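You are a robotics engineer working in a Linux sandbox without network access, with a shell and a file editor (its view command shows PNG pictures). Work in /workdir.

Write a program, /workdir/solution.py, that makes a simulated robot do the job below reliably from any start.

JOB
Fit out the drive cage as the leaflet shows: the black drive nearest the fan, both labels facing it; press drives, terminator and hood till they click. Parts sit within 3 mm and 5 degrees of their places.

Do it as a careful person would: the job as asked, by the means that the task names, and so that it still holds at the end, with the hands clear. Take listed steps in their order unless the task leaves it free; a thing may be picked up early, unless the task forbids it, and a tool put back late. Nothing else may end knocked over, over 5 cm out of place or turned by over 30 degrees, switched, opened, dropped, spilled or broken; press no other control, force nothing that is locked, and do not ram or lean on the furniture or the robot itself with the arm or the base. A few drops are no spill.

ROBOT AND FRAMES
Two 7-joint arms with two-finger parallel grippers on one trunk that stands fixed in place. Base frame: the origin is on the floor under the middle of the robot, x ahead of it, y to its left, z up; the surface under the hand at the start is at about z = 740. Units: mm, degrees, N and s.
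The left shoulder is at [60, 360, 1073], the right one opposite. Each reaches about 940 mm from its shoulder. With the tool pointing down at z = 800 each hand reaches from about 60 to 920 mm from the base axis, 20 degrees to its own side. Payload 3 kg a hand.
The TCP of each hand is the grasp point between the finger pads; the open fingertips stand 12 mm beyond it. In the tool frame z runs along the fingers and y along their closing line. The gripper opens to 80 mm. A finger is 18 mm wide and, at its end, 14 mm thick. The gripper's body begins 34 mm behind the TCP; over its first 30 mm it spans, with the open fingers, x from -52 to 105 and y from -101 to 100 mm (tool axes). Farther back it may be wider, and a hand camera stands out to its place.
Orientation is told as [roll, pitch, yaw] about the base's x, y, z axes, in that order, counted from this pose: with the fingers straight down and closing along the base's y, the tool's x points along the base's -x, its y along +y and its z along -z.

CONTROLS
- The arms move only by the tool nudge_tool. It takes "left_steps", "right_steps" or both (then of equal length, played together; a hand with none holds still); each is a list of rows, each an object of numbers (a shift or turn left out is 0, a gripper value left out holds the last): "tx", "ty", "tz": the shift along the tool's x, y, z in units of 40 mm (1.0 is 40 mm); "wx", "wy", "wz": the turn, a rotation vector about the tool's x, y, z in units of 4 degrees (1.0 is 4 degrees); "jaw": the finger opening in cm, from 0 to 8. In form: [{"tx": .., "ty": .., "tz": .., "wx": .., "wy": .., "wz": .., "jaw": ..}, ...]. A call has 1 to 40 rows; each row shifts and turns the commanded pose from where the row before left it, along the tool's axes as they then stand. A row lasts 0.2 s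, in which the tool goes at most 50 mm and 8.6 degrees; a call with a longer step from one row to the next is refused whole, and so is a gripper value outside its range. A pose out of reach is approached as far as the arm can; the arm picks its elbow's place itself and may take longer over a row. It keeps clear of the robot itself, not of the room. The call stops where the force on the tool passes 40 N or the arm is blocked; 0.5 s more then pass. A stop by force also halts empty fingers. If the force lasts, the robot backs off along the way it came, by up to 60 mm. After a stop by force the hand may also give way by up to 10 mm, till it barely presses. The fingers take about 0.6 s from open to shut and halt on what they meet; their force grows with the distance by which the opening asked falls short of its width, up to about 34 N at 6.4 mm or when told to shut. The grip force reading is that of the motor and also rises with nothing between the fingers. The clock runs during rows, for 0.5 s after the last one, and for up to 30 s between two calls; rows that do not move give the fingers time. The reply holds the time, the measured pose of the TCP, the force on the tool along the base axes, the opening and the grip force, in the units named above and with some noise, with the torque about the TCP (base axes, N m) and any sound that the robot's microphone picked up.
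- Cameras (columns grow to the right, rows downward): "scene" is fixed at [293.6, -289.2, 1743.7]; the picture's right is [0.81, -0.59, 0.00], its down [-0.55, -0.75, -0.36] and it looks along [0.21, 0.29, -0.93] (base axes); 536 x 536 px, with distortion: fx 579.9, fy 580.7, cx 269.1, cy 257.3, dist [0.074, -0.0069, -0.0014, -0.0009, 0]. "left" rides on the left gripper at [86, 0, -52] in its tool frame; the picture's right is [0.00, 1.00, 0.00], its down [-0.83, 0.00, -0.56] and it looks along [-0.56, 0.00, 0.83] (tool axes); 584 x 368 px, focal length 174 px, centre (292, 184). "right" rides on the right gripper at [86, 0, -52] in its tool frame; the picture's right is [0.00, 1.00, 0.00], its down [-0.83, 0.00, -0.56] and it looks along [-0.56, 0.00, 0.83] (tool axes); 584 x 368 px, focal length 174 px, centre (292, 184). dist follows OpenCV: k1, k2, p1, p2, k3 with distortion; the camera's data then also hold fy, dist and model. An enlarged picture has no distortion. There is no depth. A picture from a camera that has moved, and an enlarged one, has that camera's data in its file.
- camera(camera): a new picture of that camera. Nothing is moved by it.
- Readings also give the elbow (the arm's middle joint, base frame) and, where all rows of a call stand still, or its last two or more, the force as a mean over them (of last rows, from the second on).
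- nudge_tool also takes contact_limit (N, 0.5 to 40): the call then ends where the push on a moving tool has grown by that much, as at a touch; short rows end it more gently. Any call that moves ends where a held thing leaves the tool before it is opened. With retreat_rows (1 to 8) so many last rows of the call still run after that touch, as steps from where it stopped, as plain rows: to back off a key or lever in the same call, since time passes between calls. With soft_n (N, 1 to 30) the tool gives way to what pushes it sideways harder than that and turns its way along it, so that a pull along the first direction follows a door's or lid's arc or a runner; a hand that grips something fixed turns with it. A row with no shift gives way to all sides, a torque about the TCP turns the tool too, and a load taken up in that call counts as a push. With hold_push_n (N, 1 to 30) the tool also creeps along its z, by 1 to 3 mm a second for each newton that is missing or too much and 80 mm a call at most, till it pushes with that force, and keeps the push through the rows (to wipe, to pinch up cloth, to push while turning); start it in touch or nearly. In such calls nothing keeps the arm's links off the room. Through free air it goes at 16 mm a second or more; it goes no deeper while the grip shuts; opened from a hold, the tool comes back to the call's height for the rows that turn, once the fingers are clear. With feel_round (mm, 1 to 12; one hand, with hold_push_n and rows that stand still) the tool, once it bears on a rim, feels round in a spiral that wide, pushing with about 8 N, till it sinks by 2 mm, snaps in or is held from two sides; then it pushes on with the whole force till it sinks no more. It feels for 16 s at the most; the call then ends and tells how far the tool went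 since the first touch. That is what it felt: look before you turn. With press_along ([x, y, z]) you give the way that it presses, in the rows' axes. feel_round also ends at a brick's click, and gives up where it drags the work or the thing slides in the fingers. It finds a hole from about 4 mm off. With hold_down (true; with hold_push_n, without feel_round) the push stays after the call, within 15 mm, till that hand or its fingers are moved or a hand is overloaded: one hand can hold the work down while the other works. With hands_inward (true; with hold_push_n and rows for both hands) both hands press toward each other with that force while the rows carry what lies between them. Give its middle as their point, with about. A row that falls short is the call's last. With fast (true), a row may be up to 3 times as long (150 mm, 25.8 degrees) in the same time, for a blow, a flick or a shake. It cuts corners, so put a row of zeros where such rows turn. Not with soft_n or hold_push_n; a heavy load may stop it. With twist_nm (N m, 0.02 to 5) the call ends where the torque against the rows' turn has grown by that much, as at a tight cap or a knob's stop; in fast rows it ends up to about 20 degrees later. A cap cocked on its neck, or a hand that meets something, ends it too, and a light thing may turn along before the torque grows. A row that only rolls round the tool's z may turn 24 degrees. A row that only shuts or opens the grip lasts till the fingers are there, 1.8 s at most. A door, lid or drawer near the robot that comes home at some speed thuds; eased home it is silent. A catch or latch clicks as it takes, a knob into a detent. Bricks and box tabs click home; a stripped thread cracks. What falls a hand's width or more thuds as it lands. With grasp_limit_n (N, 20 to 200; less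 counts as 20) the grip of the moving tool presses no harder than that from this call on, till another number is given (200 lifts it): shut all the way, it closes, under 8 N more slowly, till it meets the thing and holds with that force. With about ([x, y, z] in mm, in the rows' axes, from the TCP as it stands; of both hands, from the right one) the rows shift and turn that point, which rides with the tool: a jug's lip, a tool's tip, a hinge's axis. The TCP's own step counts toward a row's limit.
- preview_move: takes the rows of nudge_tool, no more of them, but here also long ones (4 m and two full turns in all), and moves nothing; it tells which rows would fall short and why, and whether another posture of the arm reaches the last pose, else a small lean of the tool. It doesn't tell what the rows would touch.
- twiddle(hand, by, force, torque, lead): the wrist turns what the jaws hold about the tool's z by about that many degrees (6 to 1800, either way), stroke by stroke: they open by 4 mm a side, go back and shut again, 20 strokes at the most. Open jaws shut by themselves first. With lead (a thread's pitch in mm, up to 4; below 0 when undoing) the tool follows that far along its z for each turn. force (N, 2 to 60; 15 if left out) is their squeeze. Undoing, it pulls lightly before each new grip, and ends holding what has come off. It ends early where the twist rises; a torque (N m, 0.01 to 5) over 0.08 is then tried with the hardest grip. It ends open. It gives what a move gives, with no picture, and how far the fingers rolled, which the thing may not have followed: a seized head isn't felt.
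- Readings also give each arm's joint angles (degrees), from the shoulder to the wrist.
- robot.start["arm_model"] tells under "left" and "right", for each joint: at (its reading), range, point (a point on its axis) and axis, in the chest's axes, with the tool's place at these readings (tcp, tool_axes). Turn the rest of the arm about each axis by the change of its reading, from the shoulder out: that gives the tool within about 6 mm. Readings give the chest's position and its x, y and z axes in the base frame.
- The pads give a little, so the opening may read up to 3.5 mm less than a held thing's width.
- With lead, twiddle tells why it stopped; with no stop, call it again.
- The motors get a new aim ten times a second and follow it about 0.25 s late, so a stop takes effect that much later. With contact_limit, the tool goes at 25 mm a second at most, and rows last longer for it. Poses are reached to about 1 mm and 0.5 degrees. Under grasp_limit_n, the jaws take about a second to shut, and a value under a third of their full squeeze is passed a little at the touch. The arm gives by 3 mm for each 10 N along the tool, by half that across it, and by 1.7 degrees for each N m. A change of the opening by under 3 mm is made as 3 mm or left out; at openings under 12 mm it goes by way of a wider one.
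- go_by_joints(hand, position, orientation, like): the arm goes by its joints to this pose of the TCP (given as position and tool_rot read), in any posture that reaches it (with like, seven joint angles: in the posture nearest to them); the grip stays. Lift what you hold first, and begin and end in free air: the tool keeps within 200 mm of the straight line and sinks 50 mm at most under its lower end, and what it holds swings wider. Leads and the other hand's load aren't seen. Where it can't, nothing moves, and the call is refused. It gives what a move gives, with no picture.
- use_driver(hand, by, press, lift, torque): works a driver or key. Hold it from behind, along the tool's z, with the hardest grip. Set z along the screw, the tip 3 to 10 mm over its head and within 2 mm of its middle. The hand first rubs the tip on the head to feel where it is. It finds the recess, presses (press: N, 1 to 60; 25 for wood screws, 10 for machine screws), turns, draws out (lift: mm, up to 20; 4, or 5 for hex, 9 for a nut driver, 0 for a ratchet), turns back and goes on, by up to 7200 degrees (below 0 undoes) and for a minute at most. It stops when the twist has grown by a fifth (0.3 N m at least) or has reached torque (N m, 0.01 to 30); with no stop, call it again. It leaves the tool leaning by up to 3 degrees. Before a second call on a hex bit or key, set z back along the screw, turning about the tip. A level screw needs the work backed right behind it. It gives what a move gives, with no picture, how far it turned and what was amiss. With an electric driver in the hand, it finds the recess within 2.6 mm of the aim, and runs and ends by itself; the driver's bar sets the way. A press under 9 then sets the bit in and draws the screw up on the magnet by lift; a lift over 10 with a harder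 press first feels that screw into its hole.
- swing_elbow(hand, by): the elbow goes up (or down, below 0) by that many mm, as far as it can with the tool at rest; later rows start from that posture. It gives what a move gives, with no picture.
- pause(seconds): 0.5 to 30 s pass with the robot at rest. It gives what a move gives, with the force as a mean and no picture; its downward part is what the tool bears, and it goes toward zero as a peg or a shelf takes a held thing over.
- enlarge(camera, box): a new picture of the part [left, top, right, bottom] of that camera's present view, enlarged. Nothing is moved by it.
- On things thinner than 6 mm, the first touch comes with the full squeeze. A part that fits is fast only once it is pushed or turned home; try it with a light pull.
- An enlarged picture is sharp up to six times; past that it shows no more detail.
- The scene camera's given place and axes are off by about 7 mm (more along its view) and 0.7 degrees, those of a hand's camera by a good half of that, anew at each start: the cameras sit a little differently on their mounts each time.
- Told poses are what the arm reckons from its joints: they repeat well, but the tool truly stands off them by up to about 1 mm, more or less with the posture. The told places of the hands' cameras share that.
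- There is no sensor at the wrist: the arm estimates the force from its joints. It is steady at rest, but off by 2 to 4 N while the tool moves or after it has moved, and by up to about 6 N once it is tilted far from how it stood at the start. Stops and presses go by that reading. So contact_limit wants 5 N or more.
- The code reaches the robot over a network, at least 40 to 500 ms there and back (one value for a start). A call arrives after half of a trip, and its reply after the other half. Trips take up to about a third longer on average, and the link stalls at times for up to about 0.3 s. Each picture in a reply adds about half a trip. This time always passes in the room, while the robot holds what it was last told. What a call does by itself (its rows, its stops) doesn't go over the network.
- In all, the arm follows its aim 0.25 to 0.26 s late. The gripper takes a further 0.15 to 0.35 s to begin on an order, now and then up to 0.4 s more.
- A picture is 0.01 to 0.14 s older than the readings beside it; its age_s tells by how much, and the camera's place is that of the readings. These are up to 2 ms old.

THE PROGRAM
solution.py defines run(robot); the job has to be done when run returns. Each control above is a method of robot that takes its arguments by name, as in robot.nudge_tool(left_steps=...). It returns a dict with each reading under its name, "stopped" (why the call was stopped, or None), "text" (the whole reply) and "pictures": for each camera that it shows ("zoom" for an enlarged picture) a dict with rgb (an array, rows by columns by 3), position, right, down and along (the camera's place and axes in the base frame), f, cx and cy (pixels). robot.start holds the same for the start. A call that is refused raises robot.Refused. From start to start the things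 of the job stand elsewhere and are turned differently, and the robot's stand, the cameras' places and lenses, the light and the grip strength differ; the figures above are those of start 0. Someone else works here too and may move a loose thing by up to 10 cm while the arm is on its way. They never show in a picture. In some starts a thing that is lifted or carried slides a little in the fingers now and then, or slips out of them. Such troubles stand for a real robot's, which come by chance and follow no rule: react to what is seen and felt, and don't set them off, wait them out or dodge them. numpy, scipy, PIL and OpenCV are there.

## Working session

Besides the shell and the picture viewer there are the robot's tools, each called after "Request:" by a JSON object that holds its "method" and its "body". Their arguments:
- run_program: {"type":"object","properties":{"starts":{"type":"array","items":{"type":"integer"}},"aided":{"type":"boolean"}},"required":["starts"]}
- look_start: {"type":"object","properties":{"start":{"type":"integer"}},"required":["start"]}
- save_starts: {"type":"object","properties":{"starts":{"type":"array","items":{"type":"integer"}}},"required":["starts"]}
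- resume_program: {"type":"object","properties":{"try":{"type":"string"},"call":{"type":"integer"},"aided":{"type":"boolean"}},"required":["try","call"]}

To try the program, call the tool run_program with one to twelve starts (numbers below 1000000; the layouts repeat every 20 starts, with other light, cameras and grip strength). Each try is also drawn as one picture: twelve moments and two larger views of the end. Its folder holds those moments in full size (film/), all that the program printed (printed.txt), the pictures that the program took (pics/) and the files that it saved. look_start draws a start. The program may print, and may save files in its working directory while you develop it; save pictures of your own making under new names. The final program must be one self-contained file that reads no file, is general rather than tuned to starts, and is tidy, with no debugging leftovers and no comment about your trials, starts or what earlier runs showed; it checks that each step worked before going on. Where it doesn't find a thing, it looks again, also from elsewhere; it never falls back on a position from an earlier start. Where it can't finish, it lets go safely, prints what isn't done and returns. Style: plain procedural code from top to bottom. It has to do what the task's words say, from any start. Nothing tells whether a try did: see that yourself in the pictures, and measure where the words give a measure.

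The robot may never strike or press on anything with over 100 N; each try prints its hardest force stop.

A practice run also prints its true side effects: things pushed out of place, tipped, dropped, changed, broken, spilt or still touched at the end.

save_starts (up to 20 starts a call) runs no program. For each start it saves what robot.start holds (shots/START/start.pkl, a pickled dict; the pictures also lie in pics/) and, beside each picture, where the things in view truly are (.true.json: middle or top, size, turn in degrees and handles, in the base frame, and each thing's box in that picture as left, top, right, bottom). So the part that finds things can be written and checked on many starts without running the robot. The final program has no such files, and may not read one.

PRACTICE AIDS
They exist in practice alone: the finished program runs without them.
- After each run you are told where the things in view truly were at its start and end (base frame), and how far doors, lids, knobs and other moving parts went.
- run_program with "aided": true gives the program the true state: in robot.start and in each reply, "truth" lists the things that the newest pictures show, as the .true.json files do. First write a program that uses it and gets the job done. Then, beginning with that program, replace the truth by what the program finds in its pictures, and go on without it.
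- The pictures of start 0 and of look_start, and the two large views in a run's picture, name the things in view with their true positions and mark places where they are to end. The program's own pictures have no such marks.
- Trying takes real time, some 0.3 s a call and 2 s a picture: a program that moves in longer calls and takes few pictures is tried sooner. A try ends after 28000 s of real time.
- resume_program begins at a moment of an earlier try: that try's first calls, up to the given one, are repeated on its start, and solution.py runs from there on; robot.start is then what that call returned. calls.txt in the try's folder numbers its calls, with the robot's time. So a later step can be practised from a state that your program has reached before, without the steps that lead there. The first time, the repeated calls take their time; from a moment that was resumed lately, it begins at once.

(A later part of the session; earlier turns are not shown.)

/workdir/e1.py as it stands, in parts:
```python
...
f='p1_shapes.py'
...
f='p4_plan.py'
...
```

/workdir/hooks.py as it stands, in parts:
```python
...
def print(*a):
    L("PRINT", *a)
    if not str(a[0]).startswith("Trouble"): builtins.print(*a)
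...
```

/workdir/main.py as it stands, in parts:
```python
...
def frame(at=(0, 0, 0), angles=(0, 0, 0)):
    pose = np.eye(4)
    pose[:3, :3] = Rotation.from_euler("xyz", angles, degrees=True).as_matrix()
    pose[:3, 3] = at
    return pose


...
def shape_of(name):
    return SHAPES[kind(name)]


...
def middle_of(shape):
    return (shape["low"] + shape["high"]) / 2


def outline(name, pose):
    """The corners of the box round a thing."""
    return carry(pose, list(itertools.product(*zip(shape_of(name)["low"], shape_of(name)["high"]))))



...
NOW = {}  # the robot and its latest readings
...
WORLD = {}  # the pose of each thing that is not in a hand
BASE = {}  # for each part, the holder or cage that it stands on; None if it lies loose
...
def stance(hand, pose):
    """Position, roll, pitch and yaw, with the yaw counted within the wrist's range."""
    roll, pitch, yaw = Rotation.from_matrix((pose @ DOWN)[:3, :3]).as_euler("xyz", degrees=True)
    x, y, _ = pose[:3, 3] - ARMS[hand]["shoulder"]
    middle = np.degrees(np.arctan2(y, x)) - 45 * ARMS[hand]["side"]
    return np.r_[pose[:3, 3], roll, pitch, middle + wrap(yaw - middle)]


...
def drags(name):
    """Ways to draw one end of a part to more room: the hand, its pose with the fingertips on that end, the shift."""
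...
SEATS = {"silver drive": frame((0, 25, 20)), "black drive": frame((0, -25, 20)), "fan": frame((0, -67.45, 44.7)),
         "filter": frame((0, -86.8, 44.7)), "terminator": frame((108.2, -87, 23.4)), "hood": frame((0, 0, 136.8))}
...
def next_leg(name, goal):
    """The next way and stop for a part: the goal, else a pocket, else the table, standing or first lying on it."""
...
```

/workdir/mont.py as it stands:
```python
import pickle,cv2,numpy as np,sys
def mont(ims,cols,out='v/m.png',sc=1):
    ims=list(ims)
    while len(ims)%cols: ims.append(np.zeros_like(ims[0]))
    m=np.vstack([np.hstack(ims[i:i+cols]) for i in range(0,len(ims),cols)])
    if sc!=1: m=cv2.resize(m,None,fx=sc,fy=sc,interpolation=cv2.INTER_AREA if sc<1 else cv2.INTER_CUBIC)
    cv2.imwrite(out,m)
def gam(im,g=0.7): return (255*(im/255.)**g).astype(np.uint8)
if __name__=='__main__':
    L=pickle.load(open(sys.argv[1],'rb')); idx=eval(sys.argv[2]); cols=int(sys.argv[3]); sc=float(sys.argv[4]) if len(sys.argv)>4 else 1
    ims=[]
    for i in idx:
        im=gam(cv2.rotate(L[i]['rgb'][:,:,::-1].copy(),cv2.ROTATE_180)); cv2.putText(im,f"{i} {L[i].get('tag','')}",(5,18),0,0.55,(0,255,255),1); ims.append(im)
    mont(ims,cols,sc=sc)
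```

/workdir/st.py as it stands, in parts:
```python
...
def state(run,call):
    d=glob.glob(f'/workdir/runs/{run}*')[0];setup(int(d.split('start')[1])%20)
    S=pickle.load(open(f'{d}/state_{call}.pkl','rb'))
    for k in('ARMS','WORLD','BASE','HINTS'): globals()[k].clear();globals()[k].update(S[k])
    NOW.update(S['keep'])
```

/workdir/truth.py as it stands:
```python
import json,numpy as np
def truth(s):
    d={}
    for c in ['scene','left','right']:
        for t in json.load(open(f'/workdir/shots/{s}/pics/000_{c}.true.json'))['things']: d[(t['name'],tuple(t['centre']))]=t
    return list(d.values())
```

Request:
{"method": "run_program", "body": {"starts": [251,252,253,254,255,256,257,258,259,260,261,262]}}

```text
start 251: the program ran to its end; ended at 686 s after 354 calls; force stops 0; side effects: none; picture: runs/050_start251/film.png
truly, at the start (base frame, mm): drive cage middle [682.0, -85.0, 812.0], turned 8.0 degrees; guide rail middle [653.0, 220.0, 823.0], turned 86.0 degrees; guide rail middle [649.0, 168.0, 823.0], turned 86.0 degrees; guide rail middle [646.0, 116.0, 823.0], turned -94.0 degrees; guide rail middle [642.0, 64.0, 823.0], turned -94.0 degrees; fan cassette middle [563.0, 200.0, 801.0], turned -94.0 degrees; dust filter middle [556.0, 96.0, 801.0], turned -94.0 degrees; silver disk drive middle [685.0, -320.0, 828.0], turned -93.0 degrees; black disk drive middle [625.0, -317.0, 828.0], turned -93.0 degrees; terminator middle [556.0, -416.0, 771.0], turned -93.0 degrees; cage hood middle [535.0, -313.0, 777.0], turned -93.0 degrees; drive holder middle [599.0, -346.0, 765.0], turned -93.0 degrees; rail holder middle [610.0, 145.0, 762.0], turned -94.0 degrees
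truly, at the end (base frame, mm): drive cage middle [682.0, -85.0, 812.0], turned 8.0 degrees; guide rail middle [700.0, -25.0, 833.0], turned 8.0 degrees; guide rail middle [605.0, -88.0, 833.0], turned -173.0 degrees; guide rail middle [598.0, -39.0, 833.0], turned -173.0 degrees; guide rail middle [707.0, -75.0, 833.0], turned 7.0 degrees; fan cassette middle [661.0, -124.0, 836.0], turned 7.0 degrees; dust filter middle [664.0, -143.0, 836.0], turned 7.0 degrees; silver disk drive middle [649.0, -32.0, 830.0], turned 8.0 degrees; black disk drive middle [656.0, -82.0, 830.0], turned 7.0 degrees; terminator middle [771.0, -129.0, 775.0], turned 8.0 degrees; cage hood middle [653.0, -57.0, 904.0], turned 8.0 degrees; drive holder middle [599.0, -346.0, 765.0], turned -93.0 degrees
The cage is fitted out.

start 252: the program ran to its end; ended at 750 s after 414 calls; force stops 0; side effects: none; picture: runs/050_start252/film.png
truly, at the start (base frame, mm): drive cage middle [712.0, -91.0, 812.0], turned 119.0 degrees; guide rail middle [718.0, 266.0, 823.0], turned 88.0 degrees; guide rail middle [716.0, 214.0, 823.0], turned 88.0 degrees; guide rail middle [714.0, 162.0, 823.0], turned -92.0 degrees; guide rail middle [712.0, 110.0, 823.0], turned -92.0 degrees; fan cassette middle [629.0, 243.0, 801.0], turned -92.0 degrees; dust filter middle [625.0, 139.0, 801.0], turned -92.0 degrees; silver disk drive middle [743.0, -316.0, 828.0], turned -87.0 degrees; black disk drive middle [683.0, -319.0, 828.0], turned -87.0 degrees; terminator middle [623.0, -423.0, 771.0], turned -87.0 degrees; cage hood middle [559.0, -319.0, 777.0], turned 161.0 degrees; rail holder middle [677.0, 189.0, 762.0], turned -92.0 degrees; drive holder middle [660.0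, -350.0, 765.0], turned -87.0 degrees
truly, at the end (base frame, mm): drive cage middle [712.0, -91.0, 812.0], turned 119.0 degrees; guide rail middle [693.0, -71.0, 833.0], turned 119.0 degrees; guide rail middle [649.0, -95.0, 833.0], turned 119.0 degrees; guide rail middle [743.0, -161.0, 833.0], turned -61.0 degrees; guide rail middle [699.0, -186.0, 833.0], turned -61.0 degrees; fan cassette middle [755.0, -95.0, 836.0], turned 119.0 degrees; dust filter middle [772.0, -86.0, 836.0], turned 119.0 degrees; silver disk drive middle [674.0, -140.0, 830.0], turned 119.0 degrees; black disk drive middle [718.0, -116.0, 830.0], turned 119.0 degrees; terminator middle [719.0, 9.0, 775.0], turned 119.0 degrees; cage hood middle [696.0, -128.0, 904.0], turned -61.0 degrees
The cage is fitted out.

start 253: the program ran to its end; ended at 1083 s after 518 calls; force stops 0; side effects: none; picture: runs/050_start253/film.png
truly, at the start (base frame, mm): drive cage middle [585.0, 55.0, 812.0], turned 94.0 degrees; guide rail middle [587.0, 417.0, 823.0], turned 78.0 degrees; guide rail middle [577.0, 366.0, 823.0], turned 78.0 degrees; guide rail middle [566.0, 315.0, 823.0], turned -102.0 degrees; guide rail middle [555.0, 264.0, 823.0], turned -102.0 degrees; fan cassette middle [496.0, 409.0, 801.0], turned -102.0 degrees; dust filter middle [474.0, 308.0, 801.0], turned -102.0 degrees; silver disk drive middle [653.0, -173.0, 828.0], turned -85.0 degrees; black disk drive middle [593.0, -179.0, 828.0], turned -85.0 degrees; terminator middle [539.0, -286.0, 771.0], turned -85.0 degrees; cage hood middle [446.0, -193.0, 777.0], turned -118.0 degrees; rail holder middle [534.0, 348.0, 762.0], turned -102.0 degrees; drive holder middle [572.0, -211.0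, 765.0], turned -85.0 degrees; drive cage leaflet middle [923.0, 118.0, 873.0], turned -100.0 degrees
truly, at the end (base frame, mm): drive cage middle [585.0, 55.0, 812.0], turned 94.0 degrees; guide rail middle [584.0, -22.0, 833.0], turned -86.0 degrees; guide rail middle [534.0, -26.0, 833.0], turned -86.0 degrees; guide rail middle [576.0, 81.0, 833.0], turned 94.0 degrees; guide rail middle [526.0, 77.0, 833.0], turned 94.0 degrees; fan cassette middle [622.0, 32.0, 836.0], turned 94.0 degrees; dust filter middle [641.0, 34.0, 836.0], turned 94.0 degrees; silver disk drive middle [530.0, 26.0, 830.0], turned 94.0 degrees; black disk drive middle [580.0, 30.0, 830.0], turned 94.0 degrees; terminator middle [634.0, 142.0, 775.0], turned 94.0 degrees; cage hood middle [555.0, 28.0, 904.0], turned -86.0 degrees; drive holder middle [572.0, -211.0, 765.0], turned -85.0 degrees
Trouble: the rail 1 slipped out of the fingers.
Trouble: the rail 4 slipped out of the fingers.
The cage is fitted out.

start 254: the program ran to its end; ended at 656 s after 378 calls; force stops 0; side effects: none; picture: runs/050_start254/film.png
truly, at the start (base frame, mm): drive cage middle [579.0, -59.0, 812.0], turned 164.0 degrees; guide rail middle [587.0, 270.0, 823.0], turned 88.0 degrees; guide rail middle [586.0, 218.0, 823.0], turned 88.0 degrees; guide rail middle [584.0, 166.0, 823.0], turned -92.0 degrees; guide rail middle [583.0, 114.0, 823.0], turned -92.0 degrees; fan cassette middle [499.0, 246.0, 801.0], turned -92.0 degrees; dust filter middle [496.0, 142.0, 801.0], turned -92.0 degrees; silver disk drive middle [650.0, -324.0, 828.0], turned -88.0 degrees; black disk drive middle [591.0, -326.0, 828.0], turned -88.0 degrees; terminator middle [530.0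, -430.0, 771.0], turned -88.0 degrees; cage hood middle [445.0, -301.0, 774.0], turned 53.0 degrees; rail holder middle [547.0, 193.0, 762.0], turned -92.0 degrees; drive holder middle [568.0, -357.0, 765.0], turned -88.0 degrees; drive cage leaflet middle [917.0, -133.0, 873.0], turned -75.0 degrees
truly, at the end (base frame, mm): drive cage middle [579.0, -59.0, 812.0], turned 164.0 degrees; guide rail middle [551.0, -58.0, 833.0], turned 164.0 degrees; guide rail middle [537.0, -107.0, 833.0], turned 164.0 degrees; guide rail middle [636.0, -135.0, 833.0], turned -16.0 degrees; guide rail middle [650.0, -87.0, 833.0], turned -16.0 degrees; fan cassette middle [612.0, -32.0, 836.0], turned 164.0 degrees; dust filter middle [618.0, -13.0, 836.0], turned 164.0 degrees; silver disk drive middle [587.0, -121.0, 830.0], turned 164.0 degrees; black disk drive middle [601.0, -73.0, 830.0], turned 164.0 degrees; terminator middle [514.0, 17.0, 775.0], turned 164.0 degrees; cage hood middle [594.0, -97.0, 904.0], turned 164.0 degrees; drive holder middle [568.0, -357.0, 765.0], turned -88.0 degrees
The cage is fitted out.

start 255: the program ran to its end; ended at 644 s after 345 calls; force stops 0; side effects: none; picture: runs/050_start255/film.png
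truly, at the start (base frame, mm): drive cage middle [590.0, 28.0, 812.0], turned -19.0 degrees; guide rail middle [617.0, 359.0, 823.0], turned 70.0 degrees; guide rail middle [599.0, 311.0, 823.0], turned 70.0 degrees; guide rail middle [581.0, 262.0, 823.0], turned -110.0 degrees; guide rail middle [563.0, 213.0, 823.0], turned -110.0 degrees; fan cassette middle [563.0, 369.0, 801.0], turned 78.0 degrees; dust filter middle [490.0, 268.0, 801.0], turned -110.0 degrees; silver disk drive middle [660.0, -206.0, 828.0], turned -83.0 degrees; black disk drive middle [600.0, -213.0, 828.0], turned -83.0 degrees; terminator middle [548.0, -321.0, 771.0], turned -83.0 degrees; cage hood middle [511.0, -223.0, 777.0], turned -83.0 degrees; rail holder middle [555.0, 299.0, 762.0], turned -110.0 degrees; drive holder middle [580.0, -245.0, 765.0], turned -83.0 degrees
truly, at the end (base frame, mm): drive cage middle [590.0, 28.0, 812.0], turned -19.0 degrees; guide rail middle [617.0, 26.0, 833.0], turned -19.0 degrees; guide rail middle [634.0, 73.0, 833.0], turned -19.0 degrees; guide rail middle [520.0, 60.0, 833.0], turned 161.0 degrees; guide rail middle [536.0, 107.0, 833.0], turned 161.0 degrees; fan cassette middle [554.0, 4.0, 836.0], turned 161.0 degrees; dust filter middle [548.0, -15.0, 836.0], turned -19.0 degrees; silver disk drive middle [585.0, 90.0, 830.0], turned -19.0 degrees; black disk drive middle [568.0, 43.0, 830.0], turned -19.0 degrees; terminator middle [650.0, -51.0, 775.0], turned -20.0 degrees; cage hood middle [577.0, 67.0, 904.0], turned -19.0 degrees; drive holder middle [580.0, -245.0, 765.0], turned -83.0 degrees
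The cage is fitted out.

start 256: the program ran to its end; ended at 770 s after 345 calls; force stops 0; side effects: none; picture: runs/050_start256/film.png
truly, at the start (base frame, mm): drive cage middle [559.0, -38.0, 812.0], turned 122.0 degrees; guide rail middle [557.0, 310.0, 823.0], turned 87.0 degrees; guide rail middle [555.0, 258.0, 823.0], turned 87.0 degrees; guide rail middle [553.0, 206.0, 823.0], turned -93.0 degrees; guide rail middle [550.0, 154.0, 823.0], turned -93.0 degrees; fan cassette middle [468.0, 288.0, 801.0], turned -93.0 degrees; dust filter middle [463.0, 184.0, 801.0], turned -93.0 degrees; silver disk drive middle [605.0, -269.0, 828.0], turned -85.0 degrees; black disk drive middle [545.0, -274.0, 828.0], turned -85.0 degrees; terminator middle [491.0, -382.0, 771.0], turned -85.0 degrees; cage hood middle [455.0, -283.0, 777.0], turned -85.0 degrees; rail holder middle [516.0, 234.0, 762.0], turned -93.0 degrees; drive holder middle [524.0, -306.0, 765.0], turned -85.0 degrees; drive cage leaflet middle [874.0, -47.0, 873.0], turned -91.0 degrees
truly, at the end (base frame, mm): drive cage middle [559.0, -38.0, 812.0], turned 122.0 degrees; guide rail middle [594.0, -107.0, 833.0], turned -58.0 degrees; guide rail middle [552.0, -133.0, 833.0], turned -58.0 degrees; guide rail middle [540.0, -20.0, 833.0], turned 122.0 degrees; guide rail middle [496.0, -46.0, 833.0], turned 122.0 degrees; fan cassette middle [603.0, -40.0, 836.0], turned 122.0 degrees; dust filter middle [619.0, -30.0, 836.0], turned 122.0 degrees; silver disk drive middle [524.0, -90.0, 830.0], turned 122.0 degrees; black disk drive middle [567.0, -63.0, 830.0], turned 122.0 degrees; terminator middle [561.0, 61.0, 774.0], turned 122.0 degrees; cage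 hood middle [546.0, -77.0, 904.0], turned -58.0 degrees; drive holder middle [524.0, -306.0, 765.0], turned -85.0 degrees
The cage is fitted out.

start 257: the program ran to its end; ended at 723 s after 377 calls; force stops 0; side effects: none; picture: runs/050_start257/film.png
truly, at the start (base frame, mm): drive cage middle [541.0, -73.0, 812.0], turned -98.0 degrees; guide rail middle [540.0, 270.0, 823.0], turned 88.0 degrees; guide rail middle [538.0, 218.0, 823.0], turned 88.0 degrees; guide rail middle [536.0, 166.0, 823.0], turned -92.0 degrees; guide rail middle [534.0, 114.0, 823.0], turned -92.0 degrees; fan cassette middle [451.0, 247.0, 801.0], turned -92.0 degrees; dust filter middle [447.0, 143.0, 801.0], turned -92.0 degrees; silver disk drive middle [618.0, -339.0, 828.0], turned -93.0 degrees; black disk drive middle [558.0, -335.0, 828.0], turned -93.0 degrees; terminator middle [488.0, -434.0, 771.0], turned -93.0 degrees; cage hood middle [436.0, -280.0, 775.0], turned 179.0 degrees; rail holder middle [499.0, 193.0, 762.0], turned -92.0 degrees; drive holder middle [532.0, -364.0, 765.0], turned -93.0 degrees; drive cage leaflet middle [851.0, -73.0, 873.0], turned -81.0 degrees
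truly, at the end (base frame, mm): drive cage middle [541.0, -73.0, 812.0], turned -98.0 degrees; guide rail middle [558.0, 2.0, 833.0], turned 82.0 degrees; guide rail middle [608.0, -5.0, 833.0], turned 82.0 degrees; guide rail middle [543.0, -100.0, 833.0], turned -98.0 degrees; guide rail middle [594.0, -107.0, 833.0], turned -98.0 degrees; fan cassette middle [509.0, -43.0, 836.0], turned -99.0 degrees; dust filter middle [490.0, -40.0, 836.0], turned -98.0 degrees; silver disk drive middle [601.0, -56.0, 830.0], turned -98.0 degrees; black disk drive middle [551.0, -49.0, 830.0], turned -98.0 degrees; terminator middle [474.0, -147.0, 775.0], turned -98.0 degrees; cage hood middle [576.0, -52.0, 904.0], turned 82.0 degrees; drive holder middle [532.0, -364.0, 765.0], turned -93.0 degrees
Trouble: the hood slipped out of the fingers.
The cage is fitted out.

start 258: the program ran to its end; ended at 639 s after 354 calls; force stops 0; side effects: none; picture: runs/050_start258/film.png
truly, at the start (base frame, mm): drive cage middle [612.0, -25.0, 812.0], turned 156.0 degrees; guide rail middle [584.0, 311.0, 823.0], turned 81.0 degrees; guide rail middle [576.0, 260.0, 823.0], turned 81.0 degrees; guide rail middle [568.0, 209.0, 823.0], turned -99.0 degrees; guide rail middle [560.0, 157.0, 823.0], turned -99.0 degrees; fan cassette middle [493.0, 299.0, 801.0], turned -99.0 degrees; dust filter middle [477.0, 197.0, 801.0], turned -99.0 degrees; silver disk drive middle [664.0, -271.0, 828.0], turned -91.0 degrees; black disk drive middle [604.0, -270.0, 828.0], turned -91.0 degrees; terminator middle [538.0, -371.0, 771.0], turned -91.0 degrees; cage hood middle [446.0, -278.0, 776.0], turned -97.0 degrees; drive holder middle [580.0, -300.0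, 765.0], turned -91.0 degrees; drive cage leaflet middle [900.0, -118.0, 873.0], turned -98.0 degrees; rail holder middle [535.0, 240.0, 762.0], turned -99.0 degrees
truly, at the end (base frame, mm): drive cage middle [612.0, -25.0, 812.0], turned 156.0 degrees; guide rail middle [679.0, -62.0, 833.0], turned -24.0 degrees; guide rail middle [564.0, -66.0, 833.0], turned 155.0 degrees; guide rail middle [585.0, -20.0, 833.0], turned 156.0 degrees; guide rail middle [658.0, -109.0, 833.0], turned -25.0 degrees; fan cassette middle [650.0, -2.0, 836.0], turned 156.0 degrees; dust filter middle [658.0, 15.0, 836.0], turned 156.0 degrees; silver disk drive middle [611.0, -87.0, 830.0], turned 155.0 degrees; black disk drive middle [632.0, -41.0, 830.0], turned 156.0 degrees; terminator middle [559.0, 60.0, 775.0], turned 155.0 degrees; cage hood middle [622.0, -64.0, 904.0], turned 155.0 degrees; drive holder middle [580.0, -300.0, 765.0], turned -91.0 degrees
The cage is fitted out.

start 259: the program ran to its end; ended at 750 s after 374 calls; force stops 0; side effects: none; picture: runs/050_start259/film.png
truly, at the start (base frame, mm): drive cage middle [698.0, -92.0, 812.0], turned 104.0 degrees; guide rail middle [693.0, 267.0, 823.0], turned 77.0 degrees; guide rail middle [682.0, 217.0, 823.0], turned 77.0 degrees; guide rail middle [670.0, 166.0, 823.0], turned -103.0 degrees; guide rail middle [659.0, 115.0, 823.0], turned -103.0 degrees; fan cassette middle [602.0, 262.0, 801.0], turned -103.0 degrees; dust filter middle [579.0, 160.0, 801.0], turned -103.0 degrees; silver disk drive middle [741.0, -323.0, 828.0], turned -94.0 degrees; black disk drive middle [681.0, -318.0, 828.0], turned -94.0 degrees; terminator middle [610.0, -415.0, 771.0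], turned -94.0 degrees; cage hood middle [552.0, -322.0, 777.0], turned -173.0 degrees; rail holder middle [639.0, 200.0, 762.0], turned -103.0 degrees; drive holder middle [655.0, -346.0, 765.0], turned -94.0 degrees
truly, at the end (base frame, mm): drive cage middle [698.0, -92.0, 812.0], turned 104.0 degrees; guide rail middle [684.0, -68.0, 833.0], turned 104.0 degrees; guide rail middle [636.0, -80.0, 833.0], turned 104.0 degrees; guide rail middle [661.0, -180.0, 833.0], turned -76.0 degrees; guide rail middle [709.0, -168.0, 833.0], turned -76.0 degrees; fan cassette middle [738.0, -107.0, 836.0], turned 104.0 degrees; dust filter middle [757.0, -103.0, 836.0], turned 104.0 degrees; silver disk drive middle [649.0, -130.0, 830.0], turned 104.0 degrees; black disk drive middle [697.0, -118.0, 830.0], turned 104.0 degrees; terminator middle [731.0, 2.0, 775.0], turned 104.0 degrees; cage hood middle [673.0, -124.0, 904.0], turned -76.0 degrees
The cage is fitted out.

start 260: the program ran to its end; ended at 760 s after 402 calls; force stops 0; side effects: none; picture: runs/050_start260/film.png
truly, at the start (base frame, mm): drive cage middle [627.0, -92.0, 812.0], turned 69.0 degrees; guide rail middle [594.0, 268.0, 823.0], turned 91.0 degrees; guide rail middle [595.0, 216.0, 823.0], turned 91.0 degrees; guide rail middle [596.0, 164.0, 823.0], turned -89.0 degrees; guide rail middle [597.0, 112.0, 823.0], turned -89.0 degrees; fan cassette middle [507.0, 240.0, 801.0], turned -89.0 degrees; dust filter middle [509.0, 136.0, 801.0], turned -89.0 degrees; silver disk drive middle [657.0, -335.0, 828.0], turned -93.0 degrees; black disk drive middle [598.0, -331.0, 828.0], turned -93.0 degrees; terminator middle [528.0, -429.0, 771.0], turned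 -93.0 degrees; cage hood middle [508.0, -326.0, 777.0], turned -93.0 degrees; rail holder middle [558.0, 189.0, 762.0], turned -89.0 degrees; drive holder middle [572.0, -360.0, 765.0], turned -93.0 degrees
truly, at the end (base frame, mm): drive cage middle [627.0, -92.0, 812.0], turned 69.0 degrees; guide rail middle [546.0, -143.0, 833.0], turned -111.0 degrees; guide rail middle [630.0, -65.0, 833.0], turned 69.0 degrees; guide rail middle [584.0, -47.0, 833.0], turned 69.0 degrees; guide rail middle [594.0, -161.0, 833.0], turned -111.0 degrees; fan cassette middle [652.0, -128.0, 836.0], turned 69.0 degrees; dust filter middle [670.0, -135.0, 836.0], turned 69.0 degrees; silver disk drive middle [565.0, -95.0, 830.0], turned 69.0 degrees; black disk drive middle [612.0, -113.0, 830.0], turned 69.0 degrees; terminator middle [708.0, -34.0, 775.0], turned 69.0 degrees; cage hood middle [588.0, -104.0, 904.0], turned -111.0 degrees; drive holder middle [572.0, -360.0, 765.0], turned -93.0 degrees
The cage is fitted out.

start 261: the program ran to its end; ended at 1187 s after 454 calls; force stops 0; side effects: none; picture: runs/050_start261/film.png
truly, at the start (base frame, mm): drive cage middle [674.0, -81.0, 812.0], turned -91.0 degrees; guide rail middle [714.0, 266.0, 823.0], turned 83.0 degrees; guide rail middle [708.0, 215.0, 823.0], turned 83.0 degrees; guide rail middle [701.0, 163.0, 823.0], turned -97.0 degrees; guide rail middle [695.0, 112.0, 823.0], turned -97.0 degrees; fan cassette middle [623.0, 251.0, 801.0], turned -97.0 degrees; dust filter middle [611.0, 148.0, 801.0], turned -97.0 degrees; silver disk drive middle [742.0, -290.0, 828.0], turned -79.0 degrees; black disk drive middle [683.0, -302.0, 828.0], turned -79.0 degrees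; terminator middle [640.0, -415.0, 771.0], turned -79.0 degrees; cage hood middle [557.0, -288.0, 775.0], turned -79.0 degrees; rail holder middle [667.0, 194.0, 762.0], turned -97.0 degrees; drive holder middle [665.0, -336.0, 765.0], turned -79.0 degrees
truly, at the end (base frame, mm): drive cage middle [674.0, -81.0, 812.0], turned -91.0 degrees; guide rail middle [732.0, -6.0, 833.0], turned 89.0 degrees; guide rail middle [682.0, -5.0, 833.0], turned 89.0 degrees; guide rail middle [681.0, -108.0, 833.0], turned -91.0 degrees; guide rail middle [731.0, -109.0, 833.0], turned -91.0 degrees; fan cassette middle [639.0, -56.0, 836.0], turned -91.0 degrees; dust filter middle [620.0, -56.0, 836.0], turned -91.0 degrees; silver disk drive middle [732.0, -57.0, 830.0], turned -91.0 degrees; black disk drive middle [682.0, -56.0, 830.0], turned -91.0 degrees; terminator middle [625.0, -711.0, 748.0], turned -157.0 degrees; cage hood middle [557.0, -288.0, 775.0], turned -79.0 degrees
Trouble: the terminator slipped out of the fingers.
Trouble: the terminator slipped out of the fingers.
Trouble: no arm can bring the terminator to its place.
Trouble: no arm can bring the terminator to its place.
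Trouble: no arm can bring the terminator to its place.
Trouble: no arm can bring the terminator to its place.
Trouble: no arm can bring the terminator to its place.
Trouble: no arm can bring the terminator to its place.
Trouble: no arm can bring the terminator to its place.
Trouble: no arm can bring the terminator to its place.
Not done: terminator, hood.

start 262: the program ran to its end; ended at 735 s after 392 calls; force stops 0; side effects: none; picture: runs/050_start262/film.png
truly, at the start (base frame, mm): drive cage middle [693.0, -99.0, 812.0], turned -84.0 degrees; guide rail middle [708.0, 218.0, 823.0], turned 90.0 degrees; guide rail middle [708.0, 166.0, 823.0], turned 90.0 degrees; guide rail middle [708.0, 114.0, 823.0], turned -90.0 degrees; guide rail middle [708.0, 62.0, 823.0], turned -90.0 degrees; fan cassette middle [620.0, 192.0, 801.0], turned -90.0 degrees; dust filter middle [620.0, 88.0, 801.0], turned -90.0 degrees; silver disk drive middle [740.0, -354.0, 828.0], turned -97.0 degrees; black disk drive middle [681.0, -346.0, 828.0], turned -97.0 degrees; terminator middle [605.0, -440.0, 771.0], turned -97.0 degrees; cage hood middle [536.0, -333.0, 777.0], turned 72.0 degrees; rail holder middle [670.0, 140.0, 762.0], turned -90.0 degrees; drive holder middle [653.0, -373.0, 765.0], turned -97.0 degrees
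truly, at the end (base frame, mm): drive cage middle [693.0, -98.0, 812.0], turned -84.0 degrees; guide rail middle [742.0, -16.0, 833.0], turned 96.0 degrees; guide rail middle [692.0, -22.0, 833.0], turned 96.0 degrees; guide rail middle [703.0, -124.0, 833.0], turned -84.0 degrees; guide rail middle [753.0, -119.0, 833.0], turned -84.0 degrees; fan cassette middle [655.0, -77.0, 836.0], turned -84.0 degrees; dust filter middle [635.0, -80.0, 836.0], turned -84.0 degrees; silver disk drive middle [747.0, -67.0, 830.0], turned -84.0 degrees; black disk drive middle [697.0, -73.0, 830.0], turned -84.0 degrees; terminator middle [647.0, -187.0, 775.0], turned -84.0 degrees; cage hood middle [722.0, -70.0, 904.0], turned 96.0 degrees
The cage is fitted out.
```

View /workdir/runs/050_start261/film.png

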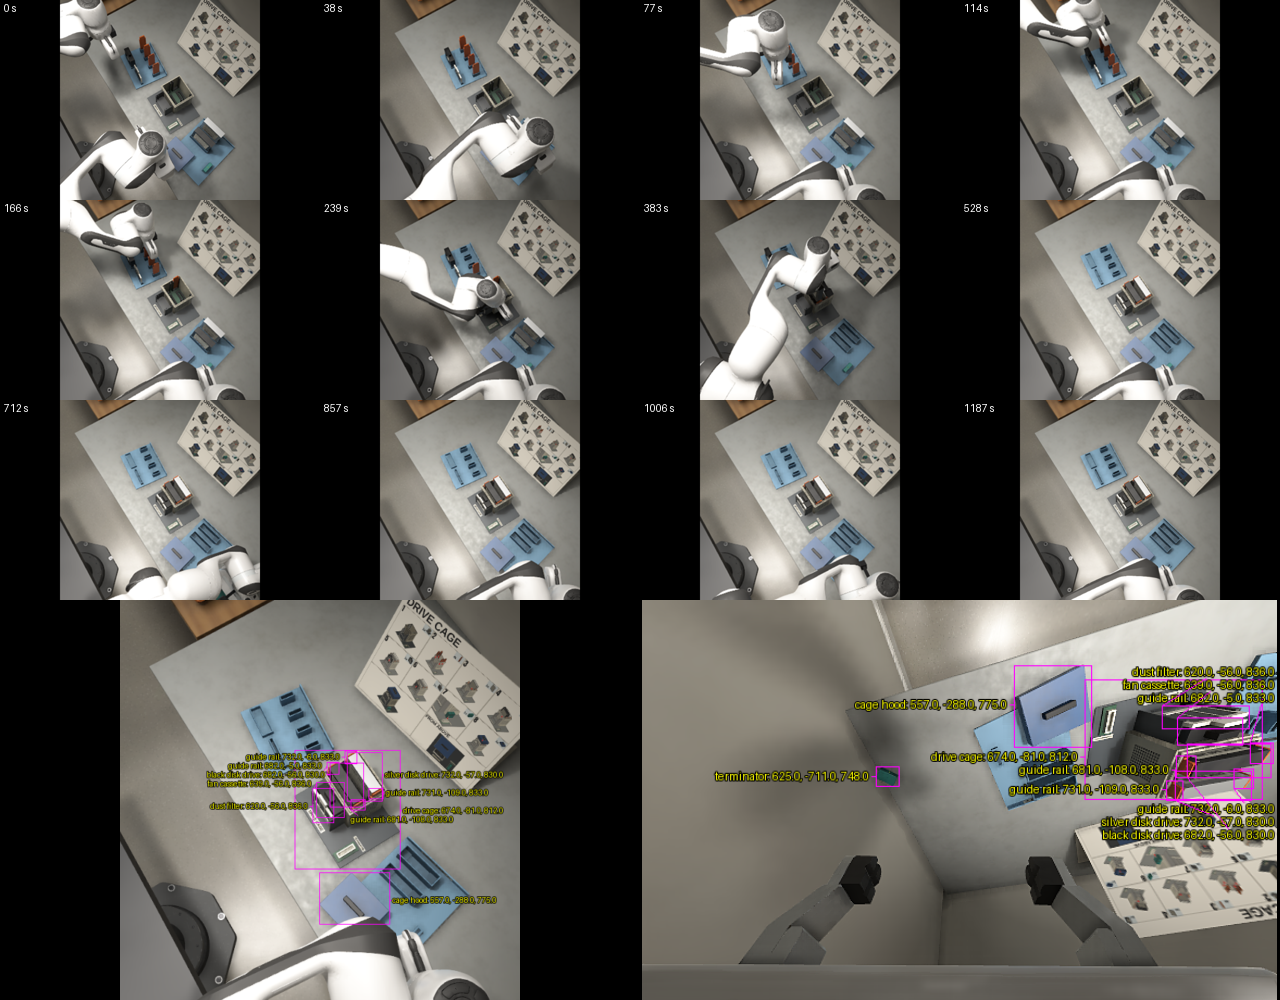

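```bash
cd /workdir && ls runs/050_start261/pics | grep png | tail -50 | tr '\n' ' '; awk '$1>=300 && $1<=400' runs/050_start261/calls.txt | awk '{printf "%s:%s:%s ", $1,$2,substr($4,1,3)}'; cat sp.py
```

```text
365_zoom.png 369_zoom.png 371_zoom.png 373_zoom.png 375_zoom.png 378_zoom.png 381_zoom.png 392_zoom.png 405_zoom.png 407_zoom.png 409_zoom.png 411_zoom.png 415_zoom.png 417_zoom.png 419_zoom.png 422_zoom.png 433_zoom.png 435_zoom.png 437_zoom.png 439_zoom.png 441_zoom.png 443_zoom.png 446_zoom.png 448_zoom.png 450_zoom.png 452_zoom.png 455_zoom.png 457_zoom.png 459_zoom.png 461_zoom.png 463_zoom.png 466_zoom.png 468_zoom.png 471_zoom.png 474_zoom.png 476_zoom.png 480_zoom.png 484_zoom.png 486_zoom.png 488_zoom.png 490_zoom.png 493_zoom.png 495_zoom.png 497_zoom.png 499_zoom.png 501_zoom.png 504_zoom.png 506_zoom.png 508_zoom.png 510_zoom.png 300:564.4:enl 301:568.6:nud 302:568.8:enl 303:573.6:nud 304:573.8:enl 305:586.3:nud 306:586.5:enl 307:590.5:nud 308:592.0:go_ 309:592.1:enl 310:597.4:nud 311:597.6:enl 312:605.9:nud 313:606.7:go_ 314:611.5:nud 315:611.7:enl 316:616.6:nud 317:617.5:go_ 318:619.6:nud 319:619.8:enl 320:622.2:nud 321:623.5:go_ 322:623.7:enl 323:637.9:nud 324:638.1:enl 325:642.1:nud 326:642.3:enl 327:647.7:nud 328:647.8:enl 329:670.1:nud 330:670.3:enl 331:671.8:nud 332:679.2:nud 333:679.4:enl 334:681.1:nud 335:681.9:nud 336:682.8:nud 337:683.7:nud 338:687.2:nud 339:688.0:nud 340:690.0:nud 341:691.1:nud 342:695.8:nud 343:700.0:nud 344:700.2:enl 345:701.9:nud 346:702.8:nud 347:711.5:nud 348:713.4:nud 349:715.1:nud 350:716.4:nud 351:717.4:nud 352:719.9:nud 353:721.8:nud 354:723.0:go_ 355:725.8:nud 356:726.0:enl 357:729.7:nud 358:729.8:enl 359:734.6:nud 360:734.8:enl 361:744.2:nud 362:744.3:enl 363:748.3:nud 364:749.8:go_ 365:750.0:enl 366:755.4:nud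 367:755.6:enl 368:763.0:nud 369:763.2:enl 370:764.6:nud 371:773.1:nud 372:773.3:enl 373:774.7:nud 374:775.6:nud 375:779.1:nud 376:780.0:nud 377:782.0:nud 378:783.0:nud 379:787.7:nud 380:789.7:nud 381:795.0:nud 382:795.2:enl 383:798.9:nud 384:799.1:enl 385:803.9:nud 386:804.1:enl 387:813.8:nud 388:814.0:enl 389:818.0:nud 390:818.1:enl 391:823.5:nud 392:823.7:enl 393:857.1:nud 394:857.2:enl 395:860.0:nud 396:860.2:enl 397:864.2:nud 398:864.4:enl 399:869.9:nud 400:870.0:enl """sp.py run call_from call_to cols scale: pictures taken between two calls (by log order)"""
from ov import *
import re
D=load(sys.argv[1]);a,b=int(sys.argv[2]),int(sys.argv[3])
d=glob.glob(f'/workdir/runs/{sys.argv[1]}*')[0]
C=[l.split() for l in open(d+'/calls.txt')];C=[int(c[0]) for c in C if c[-1] in('camera','enlarge')]
N=[i+1 for i,c in enumerate(C) if a<c<=b];print(N)
ims=[draw(pic(D,n),[],float(sys.argv[5]),f'pic{n} call{C[n-1]}') for n in N]
mont(ims,int(sys.argv[4]))
```

```bash
cd /workdir; for d in runs/0{33,34,35,36,43,44,46}_*; do [ -f $d/log.txt ] && grep -B12 "PRINT Trouble: no arm" $d/log.txt | grep "seek -> " | sed 's/.*seek -> //' | cut -c1-90 | sort -u -k8,10 | head -2 | sed "s|^|$d |"; done; cat rp.py st.py rk.py | head -70
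```

```text
runs/033_start112 err [1.11 1.15 0.56] tilt 24/24 at [ 692. -154.  827.] zrow [ 0.36 -0.19  0.92]
runs/033_start112 err [0.92 1.11 1.1 ] tilt 24/24 at [ 692. -154.  827.] zrow [ 0.35 -0.18  0.92]
runs/033_start117 err [0.6  0.01 0.16] tilt 39/38 at [549. -45. 811.] zrow [-0.62 -0.    0.78]
runs/033_start117 err [-0.4   0.52  0.74] tilt 22/22 at [561. -82. 828.] zrow [ 0.14 -0.35  0.93]
runs/033_start121 err [-0.16  0.23 -0.35] tilt 38/38 at [679. -60. 816.] zrow [ 0.57 -0.24  0.79]
runs/033_start123 err [-0.72 -0.21  0.74] tilt 29/29 at [671.   3. 824.] zrow [ 0.44 -0.2   0.88]
runs/033_start123 err [-0.73  0.04  1.  ] tilt 29/29 at [671.   3. 824.] zrow [ 0.44 -0.2   0.88]
runs/034_start112 err [0.16 0.53 0.31] tilt 42/42 at [ 688. -132.  811.] zrow [ 0.64 -0.2   0.74]
runs/044_start142 err [3.28 5.99 0.89] tilt 89/90 at [ 898. -110.  754.] zrow [-0.01 -1.    0.02]
runs/044_start142 err [3.36 5.45 0.32] tilt 90/90 at [ 898. -111.  753.] zrow [-0.01 -1.   -0.  ]
runs/044_start144 err [7.17 2.21 0.07] tilt 90/90 at [ 733. -217.  757.] zrow [ 0.07 -1.   -0.  ]
runs/044_start144 err [ 8.22  2.82 -0.74] tilt 89/90 at [ 734. -216.  756.] zrow [ 0.08 -1.    0.01]
runs/044_start150 err [ 0.26  0.62 -1.66] tilt 88/88 at [555.  -6. 771.] zrow [-0.36  0.93  0.04]
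runs/044_start150 err [ 0.66  0.55 -1.34] tilt 87/88 at [556.  -6. 772.] zrow [-0.36  0.93  0.04]
runs/046_start164 err [-0.44  1.63  2.02] tilt 91/90 at [ 765. -102.  746.] zrow [-1.    0.01 -0.01]
runs/046_start164 err [0.49 0.23 0.19] tilt 90/90 at [ 765. -104.  744.] zrow [-1.    0.02  0.  ]
runs/046_start165 err [-0.08 -0.49  0.04] tilt 90/90 at [ 930. -221.  744.] zrow [1. 0. 0.]
runs/046_start165 err [-0.03 -0.68 -0.02] tilt 90/90 at [ 930. -222.  744.] zrow [1. 0. 0.]
runs/046_start166 err [-2.44  0.53 -0.38] tilt 88/90 at [ 775. -245.  748.] zrow [ 1.   -0.01  0.04]
runs/046_start166 err [-2.41  0.03  0.63] tilt 90/90 at [ 775. -246.  749.] zrow [ 1.   -0.02  0.  ]
"""rp.py run indices [draw]: replay logged fits with the present code"""
from ov import *
np.set_printoptions(precision=2,suppress=True,linewidth=200)
if __name__=='__main__':
  D=load(sys.argv[1]);ims=[]
  for i in eval(sys.argv[2]):
    F=D['fits'][i]
    if F['name']=='set': continue
    sh=SHAPES[F['name']];P=[pic(D,n) for n in F['pics']]
    pose,share=fit(sh,F['guess'],P,scene(F),F['spread'],F['axes'])
    ax=F['axes'] if F['axes'] is not None else F['guess']@frame((sh['low']+sh['high'])/2)
    d=lambda p:untwist(inv(ax)@p@inv(F['guess'])@ax)
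    print(i,F['who'],F['name'],f"{F['share']:.2f}",d(F['pose']),f'-> {share:.2f}',d(pose))
    if len(sys.argv)>3: ims.append(draw(P[0],[(sh,pose,scene(F))],1.6,f'{i} {share:.2f}'))
  if ims: mont(ims,2)
from tp4 import *
import glob,re
np.set_printoptions(precision=1,suppress=True,linewidth=200)
def state(run,call):
    d=glob.glob(f'/workdir/runs/{run}*')[0];setup(int(d.split('start')[1])%20)
    S=pickle.load(open(f'{d}/state_{call}.pkl','rb'))
    for k in('ARMS','WORLD','BASE','HINTS'): globals()[k].clear();globals()[k].update(S[k])
    NOW.update(S['keep'])
from st import *
import ov,sys
def pics(run,a,b):
    D=ov.load(run);d=glob.glob(f'/workdir/runs/{run}*')[0]
    C=[l.split() for l in open(d+'/calls.txt')];C=[int(c[0]) for c in C if c[-1] in('camera','enlarge')]
    return [ov.pic(D,i+1) for i,c in enumerate(C) if a<c<=b]
def parts(name,guess,P,doubt=2.5):
    shape,scene=shape_of(name),scene_without(name)
    spread = np.repeat((1, 150 / np.linalg.norm(shape["high"] - shape["low"])), 3) * doubt
    pose,share=fit(shape,guess,P,scene,spread)
    shown=[edges_in(p,shape,pose,scene)[4].sum() for p in P]
    return pose,dict(share=round(share,2),shown=np.round(shown,1),n=len(shape['points']),cuts=cuts(name,pose),below=cuts(name,raised(pose,-12)),d=untwist(inv(guess)@pose))
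if __name__=='__main__':
    np.set_printoptions(precision=2)
    state('029_start99',73);P=pics('029_start99',73,94);print(len(P))
    for k in (1,3,6): print(parts('rail 1',HINTS['rail 1'][1],P[:k])[1])
    state('029_start98',196);n=[k for k in HINTS][-1];P=pics('029_start98',196,240);print(len(P),n)
    for k in (1,3,6): print(parts(n,HINTS[n][1],P[:k])[1])
```

```bash
cd /workdir && cat tp4.py; ls runs/049_start241/state_* | sort -V | tail -5; grep "next_leg\|install ==" runs/049_start241/log.txt | tail -5 | cut -c1-200
```

```text
from main import *
from truth import truth
import pickle,time
class R: pass
def setup(s):
    r=R();r.start=pickle.load(open(f'/workdir/shots/{s}/start.pkl','rb'));wake(r)
    T={}
    for t in truth(s): T[t['name']]=t
    P=lambda t,z:frame((*t['centre'][:2],z),(0,0,t['yaw']))
    WORLD['cage']=P(T['drive cage'],TABLE)@frame((-25,32,0))
    WORLD['drive holder']=P(T['drive holder'],TABLE)
    WORLD['rail holder']=P(T['rail holder'],TABLE) if 'rail holder' in T else {3:frame((670,290,740),(0,0,-90)),8:frame((601,198,740),(0,0,-99)),12:frame((677,189,740),(0,0,-92))}[s]
    for h,st in STOCK.items():
        for n,p in st.items(): WORLD[n]=WORLD[h]@p;BASE[n]=h
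    WORLD['hood']=P(T['cage hood'],749.5)
    if 'fan cassette' in T: WORLD['fan']=P(T['fan cassette'],749.6)
    NOW['wall']=WORLD['drive holder'][1,3]-340;NOW["back"]=max((WORLD["drive holder"][0,3]+WORLD["rail holder"][0,3])/2+200,outline("cage",WORLD["cage"])[:,0].max()+40)
def seats_for():
    rails=[f'rail {i}' for i in(1,2,3,4)]
    costs=np.array([[cost_of(n,WORLD[n],WORLD['cage']@s) for s in RAIL_SEATS] for n in rails])
    return {rails[i]:RAIL_SEATS[j] for i,j in zip(*linear_sum_assignment((costs+1)**2))}|SEATS
if __name__=='__main__':
  import sys
  for s in eval(sys.argv[1]):
    setup(s);out=f'{s:2d} ';t0=time.time()
    for n,seat in seats_for().items():
        g=WORLD['cage']@seat
        if n=='hood': g=min((g,g@frame(angles=(0,0,180))),key=lambda g:cost_of(n,WORLD[n],g))
        w=next(plans(n,WORLD[n],[g]),None)
        if w is None:
            c,w,st=route(n,WORLD[n],(None,g),[pockets(n)]);out+=f'via{st[0][0],st[1][:2,3].round().tolist()}{c:4.1f} '
        else: out+=f"{w['hand'][0]}{w['cost']:4.1f} "
        WORLD[n]=g
    print(out,round(time.time()-t0),'s',flush=True)
runs/049_start241/state_198.pkl
runs/049_start241/state_230.pkl
runs/049_start241/state_258.pkl
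runs/049_start241/state_287.pkl
runs/049_start241/state_323.pkl
[258   552]   next_leg -> ('', 'left', 'cost', 0.0, 'w', 30, 'skew', array([0., 0., 0.]), 'lean', [0, 0], 'to', 'cage', array([  0. , -86.8,  44.7,   0. ,   0. ,   0. ]), 'tool on part', array([ 0.,  
[287   610] install =========== terminator
[287   610]   next_leg -> ('', 'right', 'cost', 0.0, 'w', 47, 'skew', array([0., 0., 0.]), 'lean', [0, 0], 'to', 'cage', array([108.2, -87. ,  23.4,   0. ,   0. ,   0. ]), 'tool on part', array([  0.,
[323   692] install =========== hood
[323   692]   next_leg -> ('', 'right', 'cost', 0.2, 'w', 12, 'skew', array([0., 0., 0.]), 'lean', [6, 0], 'to', 'cage', array([  0. ,   0. , 136.8,   0. ,   0. ,   0. ]), 'tool on part', array([  0.,
```

```bash
cd /workdir && ls runs/050_start261/pics/*.png | tail -42 | head -14; python3 - <<'E'
import cv2,glob
from mont import mont,gam
fs=sorted(glob.glob('runs/050_start261/pics/*_zoom.png'))
sel=[f for f in fs if int(f.split('/')[-1][:3]) in (433,435,437,439,441,443)]
mont([cv2.rotate(cv2.imread(f),cv2.ROTATE_180) for f in sel],3)
E
```

```text
runs/050_start261/pics/405_zoom.png
runs/050_start261/pics/407_zoom.png
runs/050_start261/pics/409_zoom.png
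runs/050_start261/pics/411_zoom.png
runs/050_start261/pics/415_zoom.png
runs/050_start261/pics/417_zoom.png
runs/050_start261/pics/419_zoom.png
runs/050_start261/pics/422_zoom.png
runs/050_start261/pics/433_zoom.png
runs/050_start261/pics/435_zoom.png
runs/050_start261/pics/437_zoom.png
runs/050_start261/pics/439_zoom.png
runs/050_start261/pics/441_zoom.png
runs/050_start261/pics/443_zoom.png
```

View /workdir/v/m.png

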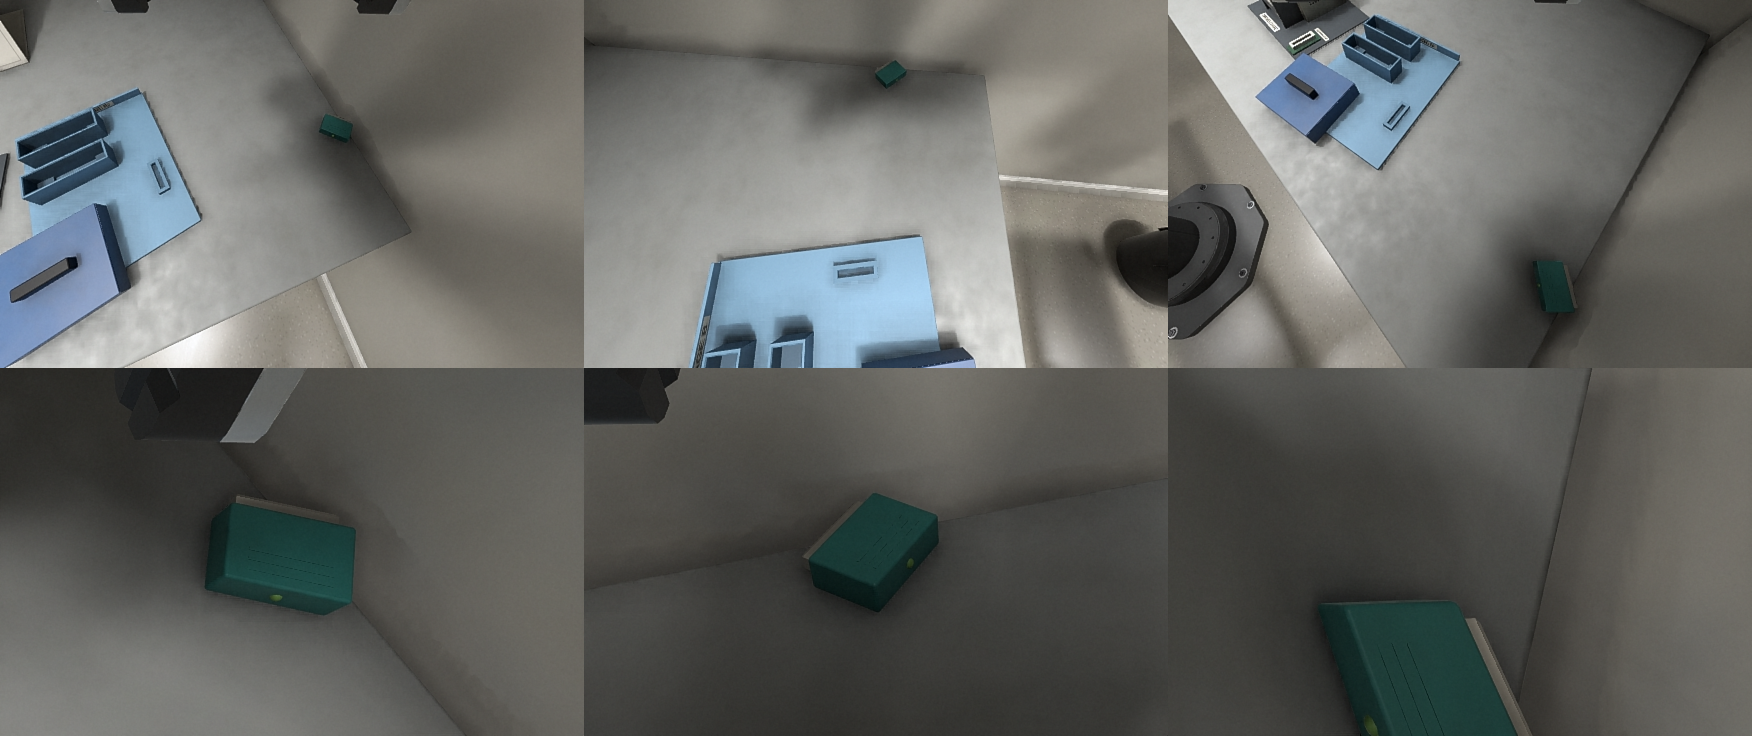

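```bash
cd /workdir && cat > wl.py <<'E'
from st import *
import time
for yaw,y in ((65,-711),(115,-711),(90,-715),(0,-711),(-90,-715),(40,-690)):
    state('049_start241',287);n='terminator'
    WORLD[n]=frame((625,y,747.6),(0,0,yaw))@frame(angles=(0,90,0))@frame(-middle_of(shape_of(n)));BASE[n]=None
    w0=NOW['wall'];NOW['wall']=min(w0,outline(n,WORLD[n])[:,1].min());t=time.time()
    way,stop=next_leg(n,('cage',SEATS[n]))
    if way: print(yaw,y,round(w0),round(NOW['wall']),way['hand'],round(way['cost'],1),way['width'],stance(way['hand'],WORLD[n]@way['before']),stop[0],round(time.time()-t))
    else:
        d=next(drags(n),None);print(yaw,y,round(NOW['wall']),'drag',d and (d[0],stance(d[0],d[1]),d[2]),round(time.time()-t))
E
OMP_NUM_THREADS=1 python3 wl.py
```

```text
65 -711 -677 -738 right 14.9 47.1 [ 634.4 -690.8  762.3    0.    51.9   65. ] drive holder 1
115 -711 -738 drag ('right', array([ 613.9, -693.1,  773.9,    1. ,  -19.2,  -82.5]), array([ 1.2, 79.3,  0. ])) 5
90 -715 -677 -733 right 16.9 47.1 [ 625.  -697.4  762.8   -2.8  -29.3  -84.2] drive holder 1
0 -711 -677 -735 right 10.8 36.800000000000004 [ 625.  -684.1  756.     0.   -17.4  -90. ] None 14
-90 -715 -733 drag ('right', array([ 638.5, -705.3,  772.8,  -15.5,  -30.7,  -81.2]), array([32.7, 98.3,  0. ])) 10
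40 -690 -720 drag ('right', array([ 637.8, -674. ,  774. ,   -4.8,  -24.6,  -73.7]), array([47.6, 79.1,  0. ])) 5
```

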